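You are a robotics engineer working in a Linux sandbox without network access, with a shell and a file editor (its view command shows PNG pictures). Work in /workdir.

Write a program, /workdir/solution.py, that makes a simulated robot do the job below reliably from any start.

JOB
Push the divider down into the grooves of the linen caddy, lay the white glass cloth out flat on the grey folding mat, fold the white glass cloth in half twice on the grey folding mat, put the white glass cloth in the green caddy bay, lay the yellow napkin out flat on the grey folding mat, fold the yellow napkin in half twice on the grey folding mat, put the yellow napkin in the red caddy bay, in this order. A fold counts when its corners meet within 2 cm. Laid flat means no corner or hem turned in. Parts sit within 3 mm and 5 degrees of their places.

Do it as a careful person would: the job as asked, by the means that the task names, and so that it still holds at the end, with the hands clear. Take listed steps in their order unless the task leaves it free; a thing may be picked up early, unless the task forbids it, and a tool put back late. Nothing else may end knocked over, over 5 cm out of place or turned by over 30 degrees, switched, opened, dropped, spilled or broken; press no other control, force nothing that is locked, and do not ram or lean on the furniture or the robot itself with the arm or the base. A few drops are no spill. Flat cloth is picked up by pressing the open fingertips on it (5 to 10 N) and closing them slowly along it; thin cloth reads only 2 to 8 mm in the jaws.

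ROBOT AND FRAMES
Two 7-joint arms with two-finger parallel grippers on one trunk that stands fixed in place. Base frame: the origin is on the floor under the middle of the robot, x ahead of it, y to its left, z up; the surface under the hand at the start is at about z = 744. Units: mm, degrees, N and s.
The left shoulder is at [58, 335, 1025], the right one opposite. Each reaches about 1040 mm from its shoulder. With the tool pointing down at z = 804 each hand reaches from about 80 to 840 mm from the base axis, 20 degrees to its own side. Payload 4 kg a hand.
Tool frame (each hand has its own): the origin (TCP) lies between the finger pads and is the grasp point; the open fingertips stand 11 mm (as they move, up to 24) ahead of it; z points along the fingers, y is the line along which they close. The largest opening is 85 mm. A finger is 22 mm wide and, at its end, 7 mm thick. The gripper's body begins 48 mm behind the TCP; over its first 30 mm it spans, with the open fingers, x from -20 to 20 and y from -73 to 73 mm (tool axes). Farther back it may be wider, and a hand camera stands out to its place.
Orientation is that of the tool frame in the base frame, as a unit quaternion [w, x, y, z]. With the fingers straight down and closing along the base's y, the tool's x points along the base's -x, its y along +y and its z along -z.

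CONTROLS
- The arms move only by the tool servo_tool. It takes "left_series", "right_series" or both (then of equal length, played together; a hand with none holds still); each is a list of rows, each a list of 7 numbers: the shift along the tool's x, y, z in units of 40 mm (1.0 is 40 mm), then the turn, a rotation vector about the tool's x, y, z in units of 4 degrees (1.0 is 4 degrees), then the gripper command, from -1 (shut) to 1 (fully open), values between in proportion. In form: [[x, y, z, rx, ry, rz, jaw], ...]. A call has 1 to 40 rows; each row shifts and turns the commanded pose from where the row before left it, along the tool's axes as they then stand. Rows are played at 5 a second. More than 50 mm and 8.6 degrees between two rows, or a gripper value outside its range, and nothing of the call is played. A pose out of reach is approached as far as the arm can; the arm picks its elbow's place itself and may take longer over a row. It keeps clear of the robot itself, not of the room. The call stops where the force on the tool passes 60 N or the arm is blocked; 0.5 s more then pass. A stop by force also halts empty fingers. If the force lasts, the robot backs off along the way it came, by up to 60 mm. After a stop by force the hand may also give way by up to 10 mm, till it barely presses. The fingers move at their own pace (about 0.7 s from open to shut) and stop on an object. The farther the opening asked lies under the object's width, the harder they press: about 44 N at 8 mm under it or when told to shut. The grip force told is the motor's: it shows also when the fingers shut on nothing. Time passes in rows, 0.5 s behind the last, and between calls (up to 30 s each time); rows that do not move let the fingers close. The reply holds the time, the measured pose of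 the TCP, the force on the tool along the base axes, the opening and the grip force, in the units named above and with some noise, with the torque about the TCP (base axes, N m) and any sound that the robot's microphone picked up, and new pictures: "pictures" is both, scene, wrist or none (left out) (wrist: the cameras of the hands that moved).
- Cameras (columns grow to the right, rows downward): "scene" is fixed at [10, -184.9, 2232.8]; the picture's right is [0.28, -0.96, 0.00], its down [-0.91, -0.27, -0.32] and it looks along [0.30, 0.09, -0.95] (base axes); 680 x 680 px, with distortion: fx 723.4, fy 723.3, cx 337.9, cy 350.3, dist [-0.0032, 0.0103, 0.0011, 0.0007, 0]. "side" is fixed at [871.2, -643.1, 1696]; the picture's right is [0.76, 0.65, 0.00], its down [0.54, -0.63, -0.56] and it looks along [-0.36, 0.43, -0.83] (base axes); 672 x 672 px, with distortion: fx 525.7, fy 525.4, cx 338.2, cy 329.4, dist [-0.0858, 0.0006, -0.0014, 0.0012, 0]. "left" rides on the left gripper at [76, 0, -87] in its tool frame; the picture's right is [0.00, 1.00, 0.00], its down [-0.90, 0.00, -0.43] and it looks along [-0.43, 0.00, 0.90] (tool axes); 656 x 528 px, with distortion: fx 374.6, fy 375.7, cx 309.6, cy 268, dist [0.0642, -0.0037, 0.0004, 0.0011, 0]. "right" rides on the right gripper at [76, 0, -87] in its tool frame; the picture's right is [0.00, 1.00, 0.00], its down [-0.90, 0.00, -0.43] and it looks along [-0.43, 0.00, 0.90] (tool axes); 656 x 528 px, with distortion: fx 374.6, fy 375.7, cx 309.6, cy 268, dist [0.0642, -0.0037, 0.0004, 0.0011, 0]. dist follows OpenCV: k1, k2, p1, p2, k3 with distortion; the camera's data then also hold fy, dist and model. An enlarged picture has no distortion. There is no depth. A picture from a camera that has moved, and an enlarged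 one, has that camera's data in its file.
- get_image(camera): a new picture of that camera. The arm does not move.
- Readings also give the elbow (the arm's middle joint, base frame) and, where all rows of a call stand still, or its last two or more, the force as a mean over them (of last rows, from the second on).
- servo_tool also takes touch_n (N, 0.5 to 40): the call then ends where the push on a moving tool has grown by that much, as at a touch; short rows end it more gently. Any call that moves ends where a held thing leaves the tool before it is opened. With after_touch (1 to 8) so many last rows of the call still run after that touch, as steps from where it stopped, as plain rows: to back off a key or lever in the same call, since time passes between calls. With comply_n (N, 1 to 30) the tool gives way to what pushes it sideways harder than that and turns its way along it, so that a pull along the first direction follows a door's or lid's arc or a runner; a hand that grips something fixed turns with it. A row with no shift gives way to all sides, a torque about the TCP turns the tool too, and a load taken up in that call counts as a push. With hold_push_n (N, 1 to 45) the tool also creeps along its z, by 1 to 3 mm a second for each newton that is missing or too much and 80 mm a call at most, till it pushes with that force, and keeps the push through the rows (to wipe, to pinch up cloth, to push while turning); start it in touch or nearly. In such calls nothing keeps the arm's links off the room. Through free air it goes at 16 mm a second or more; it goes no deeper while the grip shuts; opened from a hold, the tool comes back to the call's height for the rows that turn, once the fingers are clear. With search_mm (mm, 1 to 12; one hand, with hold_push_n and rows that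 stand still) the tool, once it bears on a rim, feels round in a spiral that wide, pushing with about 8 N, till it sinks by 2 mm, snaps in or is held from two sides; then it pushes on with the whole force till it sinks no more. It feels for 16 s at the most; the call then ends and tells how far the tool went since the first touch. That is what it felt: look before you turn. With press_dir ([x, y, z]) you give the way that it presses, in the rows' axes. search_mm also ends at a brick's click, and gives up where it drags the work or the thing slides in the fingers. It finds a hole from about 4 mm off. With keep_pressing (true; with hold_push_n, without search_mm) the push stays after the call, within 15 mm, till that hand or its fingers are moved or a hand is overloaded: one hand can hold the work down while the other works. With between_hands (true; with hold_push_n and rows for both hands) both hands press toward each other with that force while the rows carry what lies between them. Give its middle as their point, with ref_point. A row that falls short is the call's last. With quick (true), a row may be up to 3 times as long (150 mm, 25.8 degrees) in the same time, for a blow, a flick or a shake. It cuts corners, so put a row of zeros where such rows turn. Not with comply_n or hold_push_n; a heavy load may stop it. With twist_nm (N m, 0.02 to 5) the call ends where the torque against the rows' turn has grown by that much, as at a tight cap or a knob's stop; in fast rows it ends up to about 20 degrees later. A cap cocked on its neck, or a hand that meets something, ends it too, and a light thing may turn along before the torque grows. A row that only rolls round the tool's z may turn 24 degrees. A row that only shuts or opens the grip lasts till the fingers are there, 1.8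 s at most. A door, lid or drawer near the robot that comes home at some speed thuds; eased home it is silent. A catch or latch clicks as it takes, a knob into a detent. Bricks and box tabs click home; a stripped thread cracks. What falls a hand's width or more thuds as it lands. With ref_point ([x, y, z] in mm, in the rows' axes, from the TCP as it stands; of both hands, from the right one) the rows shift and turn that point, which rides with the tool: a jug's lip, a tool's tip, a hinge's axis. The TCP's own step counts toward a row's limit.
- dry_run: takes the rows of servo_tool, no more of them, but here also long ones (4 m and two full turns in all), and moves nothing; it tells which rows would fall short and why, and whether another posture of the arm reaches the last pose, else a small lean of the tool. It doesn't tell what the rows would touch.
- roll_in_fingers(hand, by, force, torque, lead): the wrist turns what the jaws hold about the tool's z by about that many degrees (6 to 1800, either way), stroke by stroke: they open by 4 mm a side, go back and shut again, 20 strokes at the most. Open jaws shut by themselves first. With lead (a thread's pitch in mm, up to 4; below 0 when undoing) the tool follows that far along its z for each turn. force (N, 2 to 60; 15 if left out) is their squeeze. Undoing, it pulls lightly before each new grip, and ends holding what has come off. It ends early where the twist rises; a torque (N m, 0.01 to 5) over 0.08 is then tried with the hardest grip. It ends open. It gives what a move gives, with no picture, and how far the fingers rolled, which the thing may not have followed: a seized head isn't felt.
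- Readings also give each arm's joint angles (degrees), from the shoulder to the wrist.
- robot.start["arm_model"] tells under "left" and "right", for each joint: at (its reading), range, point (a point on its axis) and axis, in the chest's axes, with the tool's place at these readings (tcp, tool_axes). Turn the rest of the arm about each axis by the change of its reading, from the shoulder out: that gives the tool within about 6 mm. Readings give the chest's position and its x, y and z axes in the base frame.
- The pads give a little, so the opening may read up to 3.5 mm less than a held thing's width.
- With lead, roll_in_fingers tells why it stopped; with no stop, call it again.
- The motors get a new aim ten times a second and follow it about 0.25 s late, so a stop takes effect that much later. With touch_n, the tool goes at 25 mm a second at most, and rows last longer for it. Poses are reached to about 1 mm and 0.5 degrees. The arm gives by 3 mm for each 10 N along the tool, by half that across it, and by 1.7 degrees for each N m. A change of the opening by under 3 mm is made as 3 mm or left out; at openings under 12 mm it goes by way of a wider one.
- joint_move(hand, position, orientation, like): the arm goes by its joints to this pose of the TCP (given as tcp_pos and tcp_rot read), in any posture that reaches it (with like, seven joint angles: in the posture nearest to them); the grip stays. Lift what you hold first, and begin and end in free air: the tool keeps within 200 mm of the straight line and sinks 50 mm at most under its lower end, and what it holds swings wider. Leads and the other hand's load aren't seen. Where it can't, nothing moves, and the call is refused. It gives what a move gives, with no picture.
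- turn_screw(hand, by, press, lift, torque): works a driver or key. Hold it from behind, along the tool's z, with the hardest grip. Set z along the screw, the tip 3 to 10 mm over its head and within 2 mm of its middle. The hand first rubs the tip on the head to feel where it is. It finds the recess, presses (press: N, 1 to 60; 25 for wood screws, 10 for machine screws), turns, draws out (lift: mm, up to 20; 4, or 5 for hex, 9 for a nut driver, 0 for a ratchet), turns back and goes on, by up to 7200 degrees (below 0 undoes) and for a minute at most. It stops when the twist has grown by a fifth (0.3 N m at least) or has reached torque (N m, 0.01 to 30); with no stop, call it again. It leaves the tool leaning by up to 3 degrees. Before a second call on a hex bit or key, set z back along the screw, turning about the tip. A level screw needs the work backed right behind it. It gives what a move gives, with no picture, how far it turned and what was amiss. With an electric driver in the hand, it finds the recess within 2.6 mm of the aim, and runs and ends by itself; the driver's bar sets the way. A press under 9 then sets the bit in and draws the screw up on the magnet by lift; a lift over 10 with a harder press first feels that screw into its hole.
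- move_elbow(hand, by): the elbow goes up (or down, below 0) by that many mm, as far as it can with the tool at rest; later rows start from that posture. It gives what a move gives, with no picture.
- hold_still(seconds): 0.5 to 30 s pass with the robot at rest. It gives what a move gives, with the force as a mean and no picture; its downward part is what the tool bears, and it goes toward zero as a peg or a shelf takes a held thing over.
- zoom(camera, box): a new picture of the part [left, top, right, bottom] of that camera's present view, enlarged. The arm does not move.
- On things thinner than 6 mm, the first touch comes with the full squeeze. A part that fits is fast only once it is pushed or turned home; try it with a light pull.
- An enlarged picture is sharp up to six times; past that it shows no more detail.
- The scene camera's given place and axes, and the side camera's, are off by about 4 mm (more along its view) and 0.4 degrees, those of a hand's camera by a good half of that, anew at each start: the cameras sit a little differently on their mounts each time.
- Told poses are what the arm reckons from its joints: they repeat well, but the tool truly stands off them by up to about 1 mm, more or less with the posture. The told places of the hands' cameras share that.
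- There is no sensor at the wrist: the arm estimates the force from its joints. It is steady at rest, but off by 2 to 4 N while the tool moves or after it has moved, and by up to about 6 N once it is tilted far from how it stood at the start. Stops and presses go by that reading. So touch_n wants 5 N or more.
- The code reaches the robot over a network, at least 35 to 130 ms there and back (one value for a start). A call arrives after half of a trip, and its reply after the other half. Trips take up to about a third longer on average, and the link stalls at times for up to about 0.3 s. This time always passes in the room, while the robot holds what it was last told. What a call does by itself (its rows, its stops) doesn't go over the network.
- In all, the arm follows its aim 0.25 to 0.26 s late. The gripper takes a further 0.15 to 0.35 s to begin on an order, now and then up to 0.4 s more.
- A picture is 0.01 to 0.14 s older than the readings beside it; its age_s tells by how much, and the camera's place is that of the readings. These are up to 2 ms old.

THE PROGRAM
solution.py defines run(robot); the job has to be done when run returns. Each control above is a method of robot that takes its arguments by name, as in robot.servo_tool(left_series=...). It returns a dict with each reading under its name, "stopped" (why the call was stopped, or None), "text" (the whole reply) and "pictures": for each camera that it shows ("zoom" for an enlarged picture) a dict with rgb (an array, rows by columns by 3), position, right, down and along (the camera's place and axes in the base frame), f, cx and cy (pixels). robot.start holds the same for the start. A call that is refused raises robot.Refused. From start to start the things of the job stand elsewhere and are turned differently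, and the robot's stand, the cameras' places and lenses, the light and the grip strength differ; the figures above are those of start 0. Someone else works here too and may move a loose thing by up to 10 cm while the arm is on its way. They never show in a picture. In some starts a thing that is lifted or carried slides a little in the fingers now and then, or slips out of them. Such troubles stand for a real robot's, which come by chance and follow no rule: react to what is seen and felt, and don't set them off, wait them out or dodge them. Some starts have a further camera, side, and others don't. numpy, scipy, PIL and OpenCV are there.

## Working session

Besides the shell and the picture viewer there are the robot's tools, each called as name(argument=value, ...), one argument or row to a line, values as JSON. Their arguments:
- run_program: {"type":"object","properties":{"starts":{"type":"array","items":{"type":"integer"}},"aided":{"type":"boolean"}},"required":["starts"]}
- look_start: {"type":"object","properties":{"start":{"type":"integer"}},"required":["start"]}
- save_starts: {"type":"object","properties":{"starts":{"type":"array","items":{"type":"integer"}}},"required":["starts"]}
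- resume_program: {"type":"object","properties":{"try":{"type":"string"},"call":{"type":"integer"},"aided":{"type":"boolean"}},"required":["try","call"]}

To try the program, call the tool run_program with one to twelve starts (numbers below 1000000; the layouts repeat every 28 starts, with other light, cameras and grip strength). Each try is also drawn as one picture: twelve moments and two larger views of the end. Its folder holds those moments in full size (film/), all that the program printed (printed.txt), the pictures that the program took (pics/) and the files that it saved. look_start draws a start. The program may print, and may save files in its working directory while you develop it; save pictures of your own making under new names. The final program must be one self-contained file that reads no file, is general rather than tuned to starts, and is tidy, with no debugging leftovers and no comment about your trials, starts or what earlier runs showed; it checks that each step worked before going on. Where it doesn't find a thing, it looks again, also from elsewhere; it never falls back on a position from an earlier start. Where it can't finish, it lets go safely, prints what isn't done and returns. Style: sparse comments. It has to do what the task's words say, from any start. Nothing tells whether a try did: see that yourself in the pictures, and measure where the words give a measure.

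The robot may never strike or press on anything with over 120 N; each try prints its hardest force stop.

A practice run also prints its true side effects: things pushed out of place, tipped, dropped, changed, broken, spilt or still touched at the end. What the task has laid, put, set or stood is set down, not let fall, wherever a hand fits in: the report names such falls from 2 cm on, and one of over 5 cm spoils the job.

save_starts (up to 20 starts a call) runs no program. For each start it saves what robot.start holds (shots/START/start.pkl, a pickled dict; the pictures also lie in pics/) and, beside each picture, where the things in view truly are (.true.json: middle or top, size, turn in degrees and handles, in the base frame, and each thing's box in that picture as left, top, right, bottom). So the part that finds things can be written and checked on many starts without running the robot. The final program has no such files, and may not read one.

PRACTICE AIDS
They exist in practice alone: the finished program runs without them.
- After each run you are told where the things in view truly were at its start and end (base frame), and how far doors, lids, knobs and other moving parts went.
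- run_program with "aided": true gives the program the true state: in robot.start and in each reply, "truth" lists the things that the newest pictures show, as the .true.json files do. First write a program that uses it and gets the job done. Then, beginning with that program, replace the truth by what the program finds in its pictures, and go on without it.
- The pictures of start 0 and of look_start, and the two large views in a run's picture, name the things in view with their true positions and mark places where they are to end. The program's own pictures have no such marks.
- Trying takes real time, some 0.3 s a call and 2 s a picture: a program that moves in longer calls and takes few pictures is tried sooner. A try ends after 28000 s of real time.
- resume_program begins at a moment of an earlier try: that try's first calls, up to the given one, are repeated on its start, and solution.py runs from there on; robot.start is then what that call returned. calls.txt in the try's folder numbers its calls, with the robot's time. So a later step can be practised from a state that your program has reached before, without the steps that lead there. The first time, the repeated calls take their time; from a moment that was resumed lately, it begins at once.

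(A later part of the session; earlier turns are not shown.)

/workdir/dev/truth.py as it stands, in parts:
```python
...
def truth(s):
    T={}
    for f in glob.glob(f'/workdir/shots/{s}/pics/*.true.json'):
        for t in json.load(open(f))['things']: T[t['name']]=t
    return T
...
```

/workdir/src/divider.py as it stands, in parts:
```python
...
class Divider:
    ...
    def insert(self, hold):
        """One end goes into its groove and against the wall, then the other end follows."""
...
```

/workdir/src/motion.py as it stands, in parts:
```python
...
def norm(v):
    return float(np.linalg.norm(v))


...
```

```bash
cd /workdir; cat src/divider.py; cat dev/dbg.py; cat dev/e37.py; cat dev/e38.py; cat dev/mk.sh dev/lg.sh dev/np.py
```

```text
def standing(way):
    return np.c_[way, left_of(way), UP]


class Hold:
    """A hand's pose on the divider, in the board's axes (along, across, up) from the middle of its foot."""

    def __init__(self, arms, h, place, frame):
        self.arms, self.h, self.place, self.frame = arms, h, np.array(place, float), frame

    def pose(self, foot, axes, opening=SHUT):
        return foot + axes @ self.place, axes @ self.frame, opening

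    def goal(self, *pose):
        return {self.h: self.pose(*pose)}

    def foot(self):
        return self.arms.place(self.h) - self.arms.frame(self.h) @ self.frame.T @ self.place

    def firm(self):
        return 4 < self.arms.width(self.h) < 11

    def close(self, **options):
        stages = [self.arms.pose(self.h, opening=w) for w in (40, 32, 24, 18, 13, SHUT, SHUT)]
        self.arms.follow({self.h: stages}, **options)
        return self.firm()

    def let_go(self):
        self.arms.grip([self.h], 50)
        self.arms.shift([self.h], UP * 70)


class Divider:
    """Takes the divider from where it stands or has fallen and seats it in the caddy's grooves."""

    def __init__(self, room):
        self.room, self.arms, self.eyes = room, room.arms, room.eyes
        self.near = room.mat + X * 235
        self.untouched = True

    def fit(self):
        for _ in range(7):
            foot, axes = self.find()
            self.near, self.untouched = foot, False
            if abs(axes[2, 1]) > 0.5:
                self.set_up(foot, axes)
            elif hold := self.pick(foot, axes):
                if axes[2, 2] < 0.999:
                    self.stand_on_mat(hold)
                elif self.insert(hold) and self.press_home():
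                    return
        raise Trouble("the divider won't go into its grooves")

    def find(self):
        views = []
        for i, offset in enumerate(((-140, -70), (20, -90), (-110, 30), (-60, -190), (-180, -30))):
            views.append(self.eyes.look("right", self.near + at(offset, 0), 420, 270))
            if i == 0 and not self.untouched:
                continue
            score, foot, axes = locate_divider(views[-3:], self.room.caddy, self.near, 130 + 20 * i, i == 0, i)
            log('locate', i, round(score, 2), I(foot + axes[:, 2] * 35), I(axes[:, 0] * 100), I(axes[:, 2] * 100), thing(self.arms, 'divider'))
            if score < 0.57:
                continue
            way = outward(axes[:, 0])
            axes = np.c_[way, np.cross(axes[:, 2], way), axes[:, 2]]
            if axes[2, 2] < 0.999:
                return foot, axes
            view = self.eyes.look("right", foot + left_of(way) * 130 - way * 75, 350, heading(way) + 180)
            score, foot, axes = locate_divider([view], self.room.caddy, foot, 15, True)
            log('  close', round(score, 2), np.round(foot + axes[:, 2] * 35, 1))
            if score > 0.57:
                return foot, standing(outward(axes[:, 0]))
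        raise Trouble("the divider can't be found")

    def plan(self, foot, axes):
        """The least slanted hold in reach; tipping the board a little toward the robot gains reach."""
        options = itertools.product(range(0, 21), range(0, 51, 5), (0, 15, 30))
        for tip, lean, offset in sorted(options, key=lambda o: o[0] / 3 + (o[1] / 40) ** 2 + o[2] / 40):
            hold = Hold(self.arms, "right", (-offset, 0, 57), leaned(upright(180), -X, lean))
            tipped = turned(-axes[:, 0], tip) @ axes
            if self.arms.spare_reach("right", *hold.pose(foot, tipped)[:2]) > 3:
                return hold, tipped
        raise Trouble("the divider is out of reach")

    def pick(self, foot, axes):
        arms = self.arms
        hold, tipped = self.plan(foot, axes)
        up = tipped[:, 2]
        arms.travel(hold.goal(foot + up * 45, tipped, 50), 890)
        blocked = arms.move(hold.goal(foot, tipped, 50), touch_n=14)["stopped"]
        if blocked or not hold.close():
            hold.let_go()
            return None
        arms.move(hold.goal(foot + up * 30, tipped), step=10)
        arms.move(hold.goal(at(foot - X * 30, 812), standing(unit(flat(axes[:, 0])))), step=20)
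        return hold if hold.firm() else None

    def stand_on_mat(self, hold):
        self.near, axes = self.room.mat - Y * 20, standing(toward(70))
        self.arms.travel(hold.goal(self.near + UP * 45, axes), 880)
        if not hold.firm():
            self.near = hold.foot()
            return
        self.arms.move(hold.goal(self.near - UP * 8, axes), step=5, touch_n=6)
        hold.let_go()

    def set_up(self, foot, axes):
        """The right hand lifts the lying board by its edges, the left takes it over and stands it on the mat."""
        arms, up = self.arms, axes[:, 2]
        face = axes[:, 1] * np.sign(axes[2, 1])
        axes = np.c_[np.cross(face, up), face, up]
        edges = Hold(arms, "right", (0, 12, 35), -np.c_[X, UP, Y])
        arms.travel(edges.goal(foot + face * 30, axes, OPEN), 890)
        if arms.move(edges.goal(foot - face * 12, axes, OPEN), step=5, touch_n=6)["stopped"]:
            arms.shift(["right"], face * 5)
        arms.grip(["right"], SHUT)
        log('flat', grips(arms), I(edges.foot() - foot))
        if not 64 < arms.width("right") < 74:
            arms.grip(["right"], OPEN)
            arms.shift(["right"], UP * 70)
            clear = unit(flat(self.room.mat - foot)) * 70
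            arms.drag("right", foot + up * 35 + face * 7, clear, 6, 8)
            self.near = foot + clear
            return
        edges.place = (arms.place("right") - foot) @ axes
        foot, axes = np.array([480, self.room.mat[1] / 2, 850]), turned(X, -45) @ standing(-X)
        faces = Hold(arms, "left", (-75, 0, 42), upright(0))
        arms.travel(edges.goal(foot, axes), 880)
        self.near = edges.foot()
        arms.travel(faces.goal(foot + axes[:, 2] * 70, axes, 45), 950)
        arms.move(faces.goal(foot, axes, 45), step=15)
        faces.close(comply_n=6)
        log('taken', grips(arms), I(arms.force('left')))
        if arms.width("left") > 4:
            arms.grip(["right"], OPEN)
            arms.shift(["right"], axes[:, 1] * 90)
            self.room.park("right")
            self.stand_on_mat(Hold(arms, "left", (75, 0, 42), upright(180)))
            self.room.park("left")
        else:
            faces.let_go()
            self.room.park("left")
            lying = turned(X, -90) @ standing(-X)
            arms.travel(edges.goal(self.room.mat + UP * 30, lying))
            arms.move(edges.goal(self.room.mat - UP * 10, lying), step=5, touch_n=6)
            arms.move({"right": (arms.place("right") + UP * 2, None, OPEN)})
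            self.near = edges.foot()

    def insert(self, hold):
        """One end goes into its groove and against the wall, then the other end follows."""
        arms, caddy = self.arms, self.room.caddy
        arms.move(hold.goal(at(caddy.middle, 830), standing(caddy.line)), step=30)
        if hold.firm():
            caddy = self.room.find_caddy(35, SHUT)

        def goal(along, depth, tilt):
            axes = turned(left_of(caddy.line), tilt) @ standing(caddy.line)
            corner = at(caddy.middle, CADDY_RIM - depth) + caddy.line * (DIVIDER_HALF + along)
            return hold.goal(corner - axes[:, 0] * DIVIDER_HALF, axes)

        steps = (((-2.5, -32, 3), {}), ((-2.5, 8, 3), {"touch_n": 10}), ((3.0, 8, 3), {"step": 3}),
                 ((2.0, 8, 0), {"turn": 1, "touch_n": 12}), ((2.0, 33, 0), {"touch_n": 12}))
        for (along, depth, tilt), options in steps:
            self.near = hold.foot()
            if not hold.firm():
                hold.let_go()
                return False
            if along == 3.0:
                depth = min(depth, CADDY_RIM - hold.foot()[2] + 5)
            r = arms.move(goal(along, depth, tilt), **options)
            log('step', r['stopped'] and 'touch', np.round(hold.foot() - caddy.middle, 1), I(arms.force('right')))
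        down = [float(c) for c in arms.frame("right").T @ -UP]
        arms.follow({"right": [arms.pose("right")] * 8}, hold_push_n=18, press_dir=down)
        log('pushed', np.round(hold.foot() - caddy.middle, 1))
        if hold.firm() and hold.foot()[2] > CADDY_RIM - 7:
            arms.shift(["right"], UP * 45)
            self.stand_on_mat(hold)
            return False
        hold.let_go()
        return True

    def press_home(self):
        arms, caddy = self.arms, self.room.caddy
        seated = DIVIDER_FOOT + DIVIDER_HEIGHT
        arms.travel({"right": (at(caddy.middle, seated + TIP + 30), closing_along(caddy.line), SHUT)})
        if arms.shift(["right"], -UP * 38, step=6, touch_n=6)["stopped"]:
            arms.press(["right"], 28, 8)
        top = arms.tip("right")[2]
        log('top', top)
        arms.shift(["right"], UP * 60)
        return abs(top - seated) < 2.5

import os, re, time
T0 = time.time()
def log(*a):
    with open('log.txt', 'a') as f: print('[%d]' % (time.time() - T0), *a, file=f)
def I(v): return np.round(np.array(v, float)).astype(int).tolist()
def startno():
    return int(re.search(r'start(\d+)', os.getcwd()).group(1))
SEEN = {}
def thing(b, name):
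    for t in b.now.get('truth', []): SEEN[t['name']] = t
    for n, t in SEEN.items():
        if name in n: return t
def corners(b, name): return np.array(thing(b, name)['own_corners'])
def state(b, name, tag=''):
    t = thing(b, name); log(tag, I(t['own_corners']), t['top_z'], t['lies_open'], 't', b.now['clock'])
def grips(b): return [(b.width(h), b.now[h + '_finger_force']) for h in HANDS]
def variant():
    import fcntl, json
    with open('/workdir/dev/queue.txt', 'r+') as f:
        fcntl.flock(f, fcntl.LOCK_EX); L = f.read().splitlines(); f.seek(0); f.truncate(); f.write('\n'.join(L[1:]))
    log('VARIANT', L[0]); return eval('dict(' + L[0] + ')')
def resumed(robot):
    if 'arm_model' not in robot.start:
        import pickle; s = pickle.load(open('/workdir/shots/0/start.pkl', 'rb'))
        for k in ('arm_model', 'chest position'): robot.start.setdefault(k, s[k])
    return Arms(robot)
def peek(b, p, half=170, cam='side'):
    import json
    if cam not in b.robot.start['pictures']: cam = 'scene'
    v = View(b.robot.start['pictures'][cam])
    c = v.pixels(np.array(p, float)); r = half * v.f[0] / norm(p - v.eye)
    b.call('zoom', camera=cam, box=[int(max(0, c[0] - r)), int(max(0, c[1] - r)), int(min(670, c[0] + r)), int(min(670, c[1] + r))])
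def aim(b, h, target, way, dist=260, down=40):
    # point the wrist camera at target from direction `way` (level, from target to camera)
    d = -(unit(way) * math.cos(math.radians(down)) + UP * math.sin(math.radians(down)))
    right = unit(np.cross(d, UP)); dn = np.cross(d, right)
    cam = np.array([[0, 1, 0], [-.9, 0, -.43], [-.43, 0, .9]]); cam /= np.linalg.norm(cam, axis=1)[:, None]
    F = np.array([right, dn, d]).T @ cam
    u, _, vt = np.linalg.svd(F); F = u @ vt
    return (np.array(target) - d * dist - F @ np.array([76, 0, -87.]), F, 85)
_call = Arms.call
def _logged(self, control, **k):
    r = _call(self, control, **k)
    s = r.get('stopped'); snd = re.findall(r'[^\n]*(?:sound|thud|click)[^\n]*', r['text'])
    if (s and 'as was asked' not in s) or snd: log('  !!', r.get('clock'), (s or '')[:110], snd)
    return r
Arms.call = _logged
NOTES = []
def note(c, tag, *extra):
    import pickle
    t = thing(c.arms, c.colour)
    if t is None: return
    C = np.array(t['own_corners']); way = getattr(c, 'way', None); d = dict(tag=tag, colour=c.colour, C=C, way=way, mat=c.mat, t=dict(t))
    spread = max(norm(p - q) for p in C for q in C)
    if tag == 'see':
        v, o = extra; d.update(view=dict(picture={k: v.picture[k] for k in v.picture}, mount=c.eyes.mount['right'], grey=v.grey), points=o.points.astype(np.float32), near=c.near)
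    elif extra: d['extra'] = extra
    if spread < 90 and way is not None:
        G = (C - C.mean(0)) @ np.array([-way, -left_of(way)]).T
        log(c.colour, tag, 'a', I(G[:, 0]), 'b', I(G[:, 1]), 'SPREAD', round(spread), 'at', I(C.mean(0) - c.mat), t['top_z'], t['lies_open'], 't', round(c.arms.now['clock']))
    elif norm(C[0] - C[3]) < 70:
        v = unit(flat(C[1] + C[2] - C[0] - C[3])); M = np.array([np.cross(UP, v), v]).T
        log(c.colour, tag, 'gapL', I((C[3] - C[0]) @ M), 'gapR', I((C[2] - C[1]) @ M), 'len', round(norm(C[0] - C[1])), round(norm(C[2] - C[3])), I(C[2:] - c.mat), t['top_z'], t['lies_open'], 't', round(c.arms.now['clock']),
            [I((p - C.mean(0)) @ M) for p in extra] if tag == 'spots' else '')
    else:
        e = ''
        if tag == 'see' and len(o.points) > 99:
            E = o.corners(o.axis(X)); e = [I((min(E, key=lambda q: norm(q - p)) - p)[:2]) for p in C], o.whole
        log(c.colour, tag, I(C - c.mat), t['top_z'], t['lies_open'], 'err', e, 't', round(c.arms.now['clock']))
    NOTES.append(d); pickle.dump(d, open('note%03d.pkl' % len(NOTES), 'wb'))

_follow = Arms.follow
def _flogged(self, paths, *a, **k):
    r = _follow(self, paths, *a, **k)
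    if not r['stopped'] and not {'hold_push_n', 'comply_n', 'touch_n'} & set(k):
        off = {h: I(self.place(h) - paths[h][-1][0]) for h in paths if norm(self.place(h) - paths[h][-1][0]) > 6}
        if off: log('  SHORT', off, [I(self.place(h)) for h in HANDS], [I(self.now[h + '_joint angles']) for h in HANDS], [l for l in r['text'].splitlines() if re.search('short|reach|limit|itself|clear', l)])
    return r
Arms.follow = _flogged
def sides(C): return [round(norm(C[i] - C[(i + 1) % 4])) for i in range(4)]
def zoom_at(b, p, half=220, cam='side'):
    if cam not in b.robot.start['pictures']: cam = 'scene'
    v = View(b.robot.start['pictures'][cam], np.zeros(6), 1)
    c = v.pixels(np.array(p, float)); r = half * v.f[0] / norm(p - v.eye)
    b.call('zoom', camera=cam, box=[int(max(0, c[0] - r)), int(max(0, c[1] - r)), int(min(670, c[0] + r)), int(min(670, c[1] + r))])

def run(robot):
    room = Room(robot); room.get_bearings()
    log('mat', I(room.mat), thing(room.arms, 'mat')['top'], 'edge', room.edge - room.mat[0], room.arms.now['clock'])
    for args in (('white', 280, 360, 'green'), ('yellow', 304, 302, 'red')):
        c = Cloth(room, *args)
        try:
            c.lay(); c.fold(); c.put_away()
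        except Trouble as t: log('TROUBLE', t); return

def lay_variant(c, kind, pic):
    arms, depth = c.arms, c.depth; C = corners(arms, c.colour); spots = {}; outs = {}
    for h, (own, other, far) in zip(HANDS, ((0, 1, 3), (1, 0, 2))):
        across, along = (unit(flat(C[i] - C[own])) for i in (other, far))
        if kind == 'B': p, d, w, gap = C[own] + along * 14 + across * 29, across, 44, 102 - 6
        if kind == 'A': p, d, w, gap = C[own] + along * 27 + across * 15, along, 44, 30 - 3
        if kind == 'D': d = unit(along + across); p, w, gap = C[own] + d * 34, 44, 2 * 56 * .707 - 6
        p = at(p, 742 if p[1] > c.mat[1] + 215 else 744)
        f = closing_along(d) if kind != 'A' else upright(heading(-across) + 180)
        spots[h] = (p, p + d * w / 2, f); outs[h] = f.T @ -d
    arms.pinch(spots, w)
    pair = Pair(arms)
    if not pair.follow([(at(pair.middle + X * 8, 783), pair.line)], step=15):
        log('LOST'); arms.grip(HANDS, 40); arms.shift(HANDS, UP * 40); return
    pair.gap = c.breadth - gap
    goal = flat(c.mat - Y * 10)
    far, near, top = goal + X * 165, goal - X * (depth / 2 - {'B': 10, 'A': 10, 'D': 25}[kind]), 750 + depth
    way = far - pair.middle
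    pair.follow([(at(pair.middle + X * 70 + way * 0.1, 935), pair.line, 10), (at(pair.middle + X * 70 + way * 0.35, top), pair.line, 15), (at(far, top), Y, 15)] + [(at(far, top), Y, 15)] * 5, step=30)
    C = corners(arms, c.colour); log('  hang', grips(arms), I(C - at(far, 745)))
    if pic: zoom_at(arms, at(far, 900))
    low = C[2:, 2].mean() - 745
    pair.follow([(at(far - X * 15, top - low - 4), Y, 15), (at(far - X * 90, top - low - 30), Y, 15), (at(far - X * 180, top - low - 100), Y, 10), (at(near + X * 15, 790), Y, 5), (at(near, 772), Y)], step=16)
    if kind == 'A': pair.follow([(at(near + X * 22, 748), Y)], step=8)
    else: pair.follow([(at(near, 748), Y)], step=12)
    arms.press(HANDS, 8)
    out = {h: arms.frame(h) @ outs[h] for h in HANDS}
    arms.follow({h: [arms.pose(h, arms.place(h) + out[h] * x / 2, None, x) for x in (14, 22, 30, 38, 46, 52, 52)] for h in HANDS}, hold_push_n=8)
    if kind == 'A': arms.shift(HANDS, -X * 15, step=5, hold_push_n=8)
    arms.shift(HANDS, UP * 35)
    c.near = c.mat; c.see(480, 745)
    log('LAY', kind, sides(corners(arms, c.colour)))

def run(robot):
    room = Room(robot); arms = room.arms; arms.unwind()
    room.mat = np.array(thing(arms, 'mat')['top']); room.edge = room.mat[0] - 205
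    room.eyes.survey(); room.eyes.balance()
    kind = 'BAD'[startno() // 28 % 3]
    c = Cloth(room, 'white', 280, 360, 'green')
    for i in range(4): lay_variant(c, kind, i < 2)
    k = startno() // 28 % 6
    for E, phi in [[((390, -115), 14), ((340, -115), 14)], [((390, -115), 24), ((340, -115), 24)], [((490, -115), 14), ((340, -200), 14)]][k % 3]:
        u = toward(phi); v = -left_of(u); E = at(E, 800)
        arms.travel({'left': (E + u * 132 + UP * 24, leaned(upright(phi + 180), u, 4), 0), 'right': (E + UP * 24, upright(phi), 0)})
        pair = Pair(arms); log('pair', E, phi, [I(arms.now[h + '_joint angles']) for h in HANDS])
        pair.follow([(at(pair.middle, 942), pair.line), (at(pair.middle - v * 340, 942), pair.line)], step=25)
        log('  got', I(arms.tip('right')), [I(arms.now[h + '_joint angles']) for h in HANDS], arms.now['text'][-400:].replace('\n', ' | '))
#!/bin/bash
cd /workdir; cat src/motion.py src/sight.py src/room.py dev/dbg.py src/divider.py src/cloth.py dev/$1.py > solution.py; python3 -m pyflakes solution.py 2>/dev/null | grep -v "imported but\|redefin"; python3 -c "import solution"
#!/bin/bash
# lg.sh RUN [exclude-regex]
for d in /workdir/runs/$1_start*; do echo "== ${d##*_}"; grep -vE "${2:-^$}" $d/log.txt | cut -c1-220 | sed 's/^\[[0-9]*\] //'; done
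# np.py COLS SIZE half run:start:i,j ... rectified note views -> pics/m.png
import sys,glob,pickle; sys.path.insert(0,'/workdir')
from solution import *
from PIL import Image, ImageDraw
cols,size,half=int(sys.argv[1]),int(sys.argv[2]),float(sys.argv[3]); tiles=[]
for a in sys.argv[4:]:
    run,s,ix=a.split(':')
    N=[pickle.load(open(f,'rb')) for f in sorted(glob.glob(f'/workdir/runs/{run}_start{s}/note*.pkl'))]
    N=[n for n in N if 'view' in n]
    for i in ([int(i) for i in ix.split(',')] if ix else range(len(N))):
        if not -len(N)<=i<len(N): continue
        n=N[i]; v=View(n['view']['picture'],n['view']['mount'],n['view']['grey']); c=np.array(n['t']['centre'],float); z=float(n['points'][0,2]) if len(n['points']) else 745
        st=2*half/size; G=grid(c,(half,half),z,st)[::-1,::-1]
        px=v.pixels(G).astype(np.float32); im=cv2.remap(np.asarray(n['view']['picture']['rgb']),px[...,0],px[...,1],cv2.INTER_CUBIC).astype(float)
        im=np.clip(im*235/np.percentile(im,99.5),0,255).astype(np.uint8)
        I_=Image.fromarray(im[:size,:size]); d=ImageDraw.Draw(I_)
        for k,p in enumerate(n['C']):
            x,y=(c[1]+half-p[1])/st,(c[0]+half-p[0])/st; d.ellipse([x-2,y-2,x+2,y+2],fill=['red','lime','cyan','magenta'][k])
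        d.text((3,3),f'{s}:{i}',fill='red'); tiles.append(I_)
M=Image.new('RGB',(cols*size,-(-len(tiles)//cols)*size))
for k,t in enumerate(tiles): M.paste(t,(k%cols*size,k//cols*size))
M.save('/workdir/pics/m.png')
```

```bash
cd /workdir; cat dev/b31.py | head -150
```

```text
def unpinch(b, h, w=46):
    b.follow({h: [b.pose(h)] * 3}, hold_push_n=8)
    b.follow({h: [b.pose(h, None, None, x) for x in (14, 22, 30, 38, w, w + 6, w + 6)]}, hold_push_n=8)
    b.shift([h], UP * 25)

def grab5(b, name, mat, over, sinset, soff, limit, w=46, F=8):
    C = corners(b, name); v = unit(flat(C[1] + C[2] - C[0] - C[3])); u = np.cross(UP, v)
    Q = outline(b, mat, 746); c = at(C.mean(0), 746); eo = ((C[2] + C[3]) / 2 - c) @ v - 1
    t = (Q[abs((Q - c) @ v) < 25] - c) @ u; lo, hi = np.percentile(t, 0.3), t.max()
    E = c + u * lo + v * eo
    f0 = upright(heading(-u) + 180); fl = leaned(upright(heading(u) + 180), u, 4)
    b.travel({'right': (E + UP * 18 - ahead(w) * f0[:, 2], f0, w)}, 830); b.call('get_image', camera='right')
    e = edge_seen(b, E, u, v) / 2; E = E + u * e
    S = c + u * (hi + e - sinset) + v * soff + UP * 2
    p = E + u * (over - 11)
    pinch_any(b, {'left': (S, S, fl, w), 'right': (p, p, f0, w)}, F)
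    for d in (-4, 4):
        if b.width('left') < limit: break
        unpinch(b, 'left'); pinch_any(b, {'left': (S + v * d, S + v * d, fl, w)}, F)
    return v, u

def closeup(b, p, way, dist=150, down=42, zoom=True):
    goal = aim(b, 'right', p, way, dist, down)
    b.travel({'right': goal}, 850); r = b.call('get_image', camera='right')

def deck(b, name, v, u, z, tag, F=5):
    C = corners(b, name); D = flat(C[1] - C[0]); spread = max(norm(p - q) for p in C for q in C)
    if spread < 13: return
    half = flat(C[1] + C[2] - C[0] - C[3]) / 2
    side = 100 if half @ u > 6 else 30
    d = D * .9
    p = C[0] + v * 28 + u * side
    b.travel({'right': (at(p, z + 25 + TIP), upright(heading(u) + 180), SHUT)}, 830)
    b.move({'right': (at(p, z + TIP),)})
    b.follow({'right': [b.pose('right')] * 5}, hold_push_n=F)
    b.move({'right': (b.place('right') + d + unit(d) * 1.5,)}, step=3, hold_push_n=F); b.shift(['right'], UP * 30)
    M = (corners(b, name) - C) @ np.array([-v, -u]).T
    log('  slide at', side, 'by', I(d @ np.array([-v, -u]).T), 'moved', I(M[[0, 3, 2, 1]]))
    report2(b, name, tag, v, u)
```

```bash
cd /workdir; cat dev/truth.py; cat > dev/t9.py <<'E'
import sys; sys.path.insert(0,'/workdir'); sys.path.insert(0,'/workdir/dev')
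from truth import *
import numpy as np
for s in range(28):
    T=truth(s)
    T={k:v for k,v in T.items()} if isinstance(T,dict) else {t['name']:t for t in T}
    mat=np.array([v for k,v in T.items() if 'mat' in k][0]['top'])
    out=[]
    for nm in ('white','yellow'):
        C=np.array([v for k,v in T.items() if nm in k][0]['own_corners'])
        r=[]
        for own,other,far,sy in ((0,1,3,335),(1,0,2,-335)):
            u=lambda v:v/np.linalg.norm(v)
            p=C[own]+u(C[far]-C[own])*14+u(C[other]-C[own])*29
            d=np.linalg.norm(p+[0,0,333]-[58,sy,1025])
            r.append('(%4d %4d|%4d %4d|%3d)'%(p[0],p[1],p[0]-mat[0],p[1]-mat[1],d))
        out.append(' '.join(r)+' %3d'%np.degrees(np.arctan2(*(C[0]-C[1])[1::-1])))
    print('%2d'%s,mat[:2].round().astype(int),'  '.join(out))
E
python3 dev/t9.py
```

```text
import json,glob,pickle
def truth(s):
    T={}
    for f in glob.glob(f'/workdir/shots/{s}/pics/*.true.json'):
        for t in json.load(open(f))['things']: T[t['name']]=t
    return T
def start(s): return pickle.load(open(f'/workdir/shots/{s}/start.pkl','rb'))
 0 [535 -45] ( 348  453|-186  498|317) ( 334  151|-200  196|561)  87  ( 540  402|   5  447|489) ( 564  158|  29  203|709)  95
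 1 [ 535 -195] ( 334  338|-200  533|281) ( 344   35|-190  230|470)  91  ( 548  329|  13  524|493) ( 531   85|  -3  280|634)  85
 2 [ 485 -145] ( 304  377|-180  522|255) ( 311   75|-173  220|485)  91  ( 593  317| 108  462|537) ( 579   73|  94  218|664)  86
 3 [585 -95] ( 398  442|-186  537|360) ( 419  140|-165  235|600)  94  ( 610  348|  25  443|555) ( 689  117| 104  212|779) 108
 4 [585 -95] ( 452  472|-132  567|420) ( 377  180|-207  275|607)  75  ( 685  426| 100  521|636) ( 635  187|  50  282|780)  78
 5 [585 -95] ( 392  477|-192  572|367) ( 400  174|-184  269|616)  91  ( 614  375|  29  470|559) ( 599  132|  14  227|717)  86
 6 [485 -95] ( 317  404|-167  499|272) ( 330  101|-154  196|517)  92  ( 568  433|  83  528|522) ( 549  190|  64  285|721)  85
 7 [535 -45] ( 379  553|-155  598|391) ( 330  254|-204  299|651)  80  ( 614  469|  79  514|574) ( 566  230|  31  275|761)  78
 8 [ 435 -195] ( 217  308|-217  503|163) ( 297   21|-137  216|432) 105  ( 513  277|  78  472|461) ( 510   33|  75  228|585)  89
 9 [485   5] ( 271  502|-213  497|272) ( 292  200|-192  195|586)  94  ( 484  467|   0  462|449) ( 550  232|  65  227|753) 105
10 [485 -95] ( 288  444|-196  539|260) ( 294  142|-190  237|535)  91  ( 529  369|  44  464|475) ( 562  127|  77  222|686)  97
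11 [485 -95] ( 312  470|-172  565|292) ( 332  168|-152  263|575)  93  ( 527  462|  42  557|488) ( 510  219|  25  314|717)  86
12 [535 -45] ( 325  477|-209  522|305) ( 373  179|-161  224|605)  99  ( 668  490| 133  535|631) ( 566  268|  31  313|790)  65
13 [435 -95] ( 237  434|-197  529|211) ( 268  132|-166  227|515)  95  ( 444  397|   9  492|394) ( 507  162|  72  257|672) 105
14 [ 585 -145] ( 393  383|-191  528|342) ( 395   80|-189  225|537)  90  ( 609  377|  24  522|555) ( 640  135|  55  280|750)  97
15 [485 -45] ( 288  476|-196  521|274) ( 273  174|-211  219|554)  87  ( 523  449|  38  494|481) ( 549  207|  64  252|733)  96
16 [485   5] ( 333  583|-151  578|374) ( 316  281|-168  276|670)  86  ( 574  521|  89  516|551) ( 511  285|  26  280|770)  75
17 [585 -95] ( 390  449|-194  544|354) ( 382  146|-202  241|582)  88  ( 709  462| 124  557|665) ( 614  237|  29  332|799)  67
18 [585   5] ( 449  586|-135  581|467) ( 375  296|-209  291|707)  75  ( 686  489| 101  484|648) ( 632  249|  47  244|821)  77
19 [535 -45] ( 370  496|-164  541|354) ( 342  195|-192  240|603)  84  ( 621  519|  86  564|595) ( 579  278|  44  323|807)  80
20 [ 535 -145] ( 384  396|-150  541|335) ( 351   94|-183  239|522)  83  ( 584  287|  49  432|530) ( 661   55| 126  200|720) 108
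21 [535 -45] ( 322  502|-212  547|313) ( 371  205|-163  250|626)  99  ( 644  472| 109  517|604) ( 560  243|  25  288|767)  70
22 [485 -95] ( 294  442|-190  537|264) ( 272  141|-212  236|523)  85  ( 512  413|  27  508|463) ( 501  168|  16  263|672)  87
23 [485 -95] ( 277  436|-207  531|246) ( 341  140|-143  235|556) 102  ( 530  406|  45  501|480) ( 530  162|  45  257|687)  89
24 [ 485 -145] ( 272  376|-212  521|220) ( 331   83|-153  228|502) 101  ( 614  364| 129  509|559) ( 544  130|  59  275|675)  73
25 [535 -45] ( 362  463|-172  508|333) ( 383  161|-151  206|596)  94  ( 630  421|  95  466|581) ( 567  185|  32  230|730)  75
26 [535 -45] ( 373  519|-161  564|369) ( 351  217|-183  262|627)  85  ( 590  456|  55  501|547) ( 582  212|  47  257|759)  88
27 [ 435 -195] ( 223  321|-211  516|170) ( 262   22|-172  217|414)  97  ( 466  275|  31  470|415) ( 442   32|   7  227|534)  84
```

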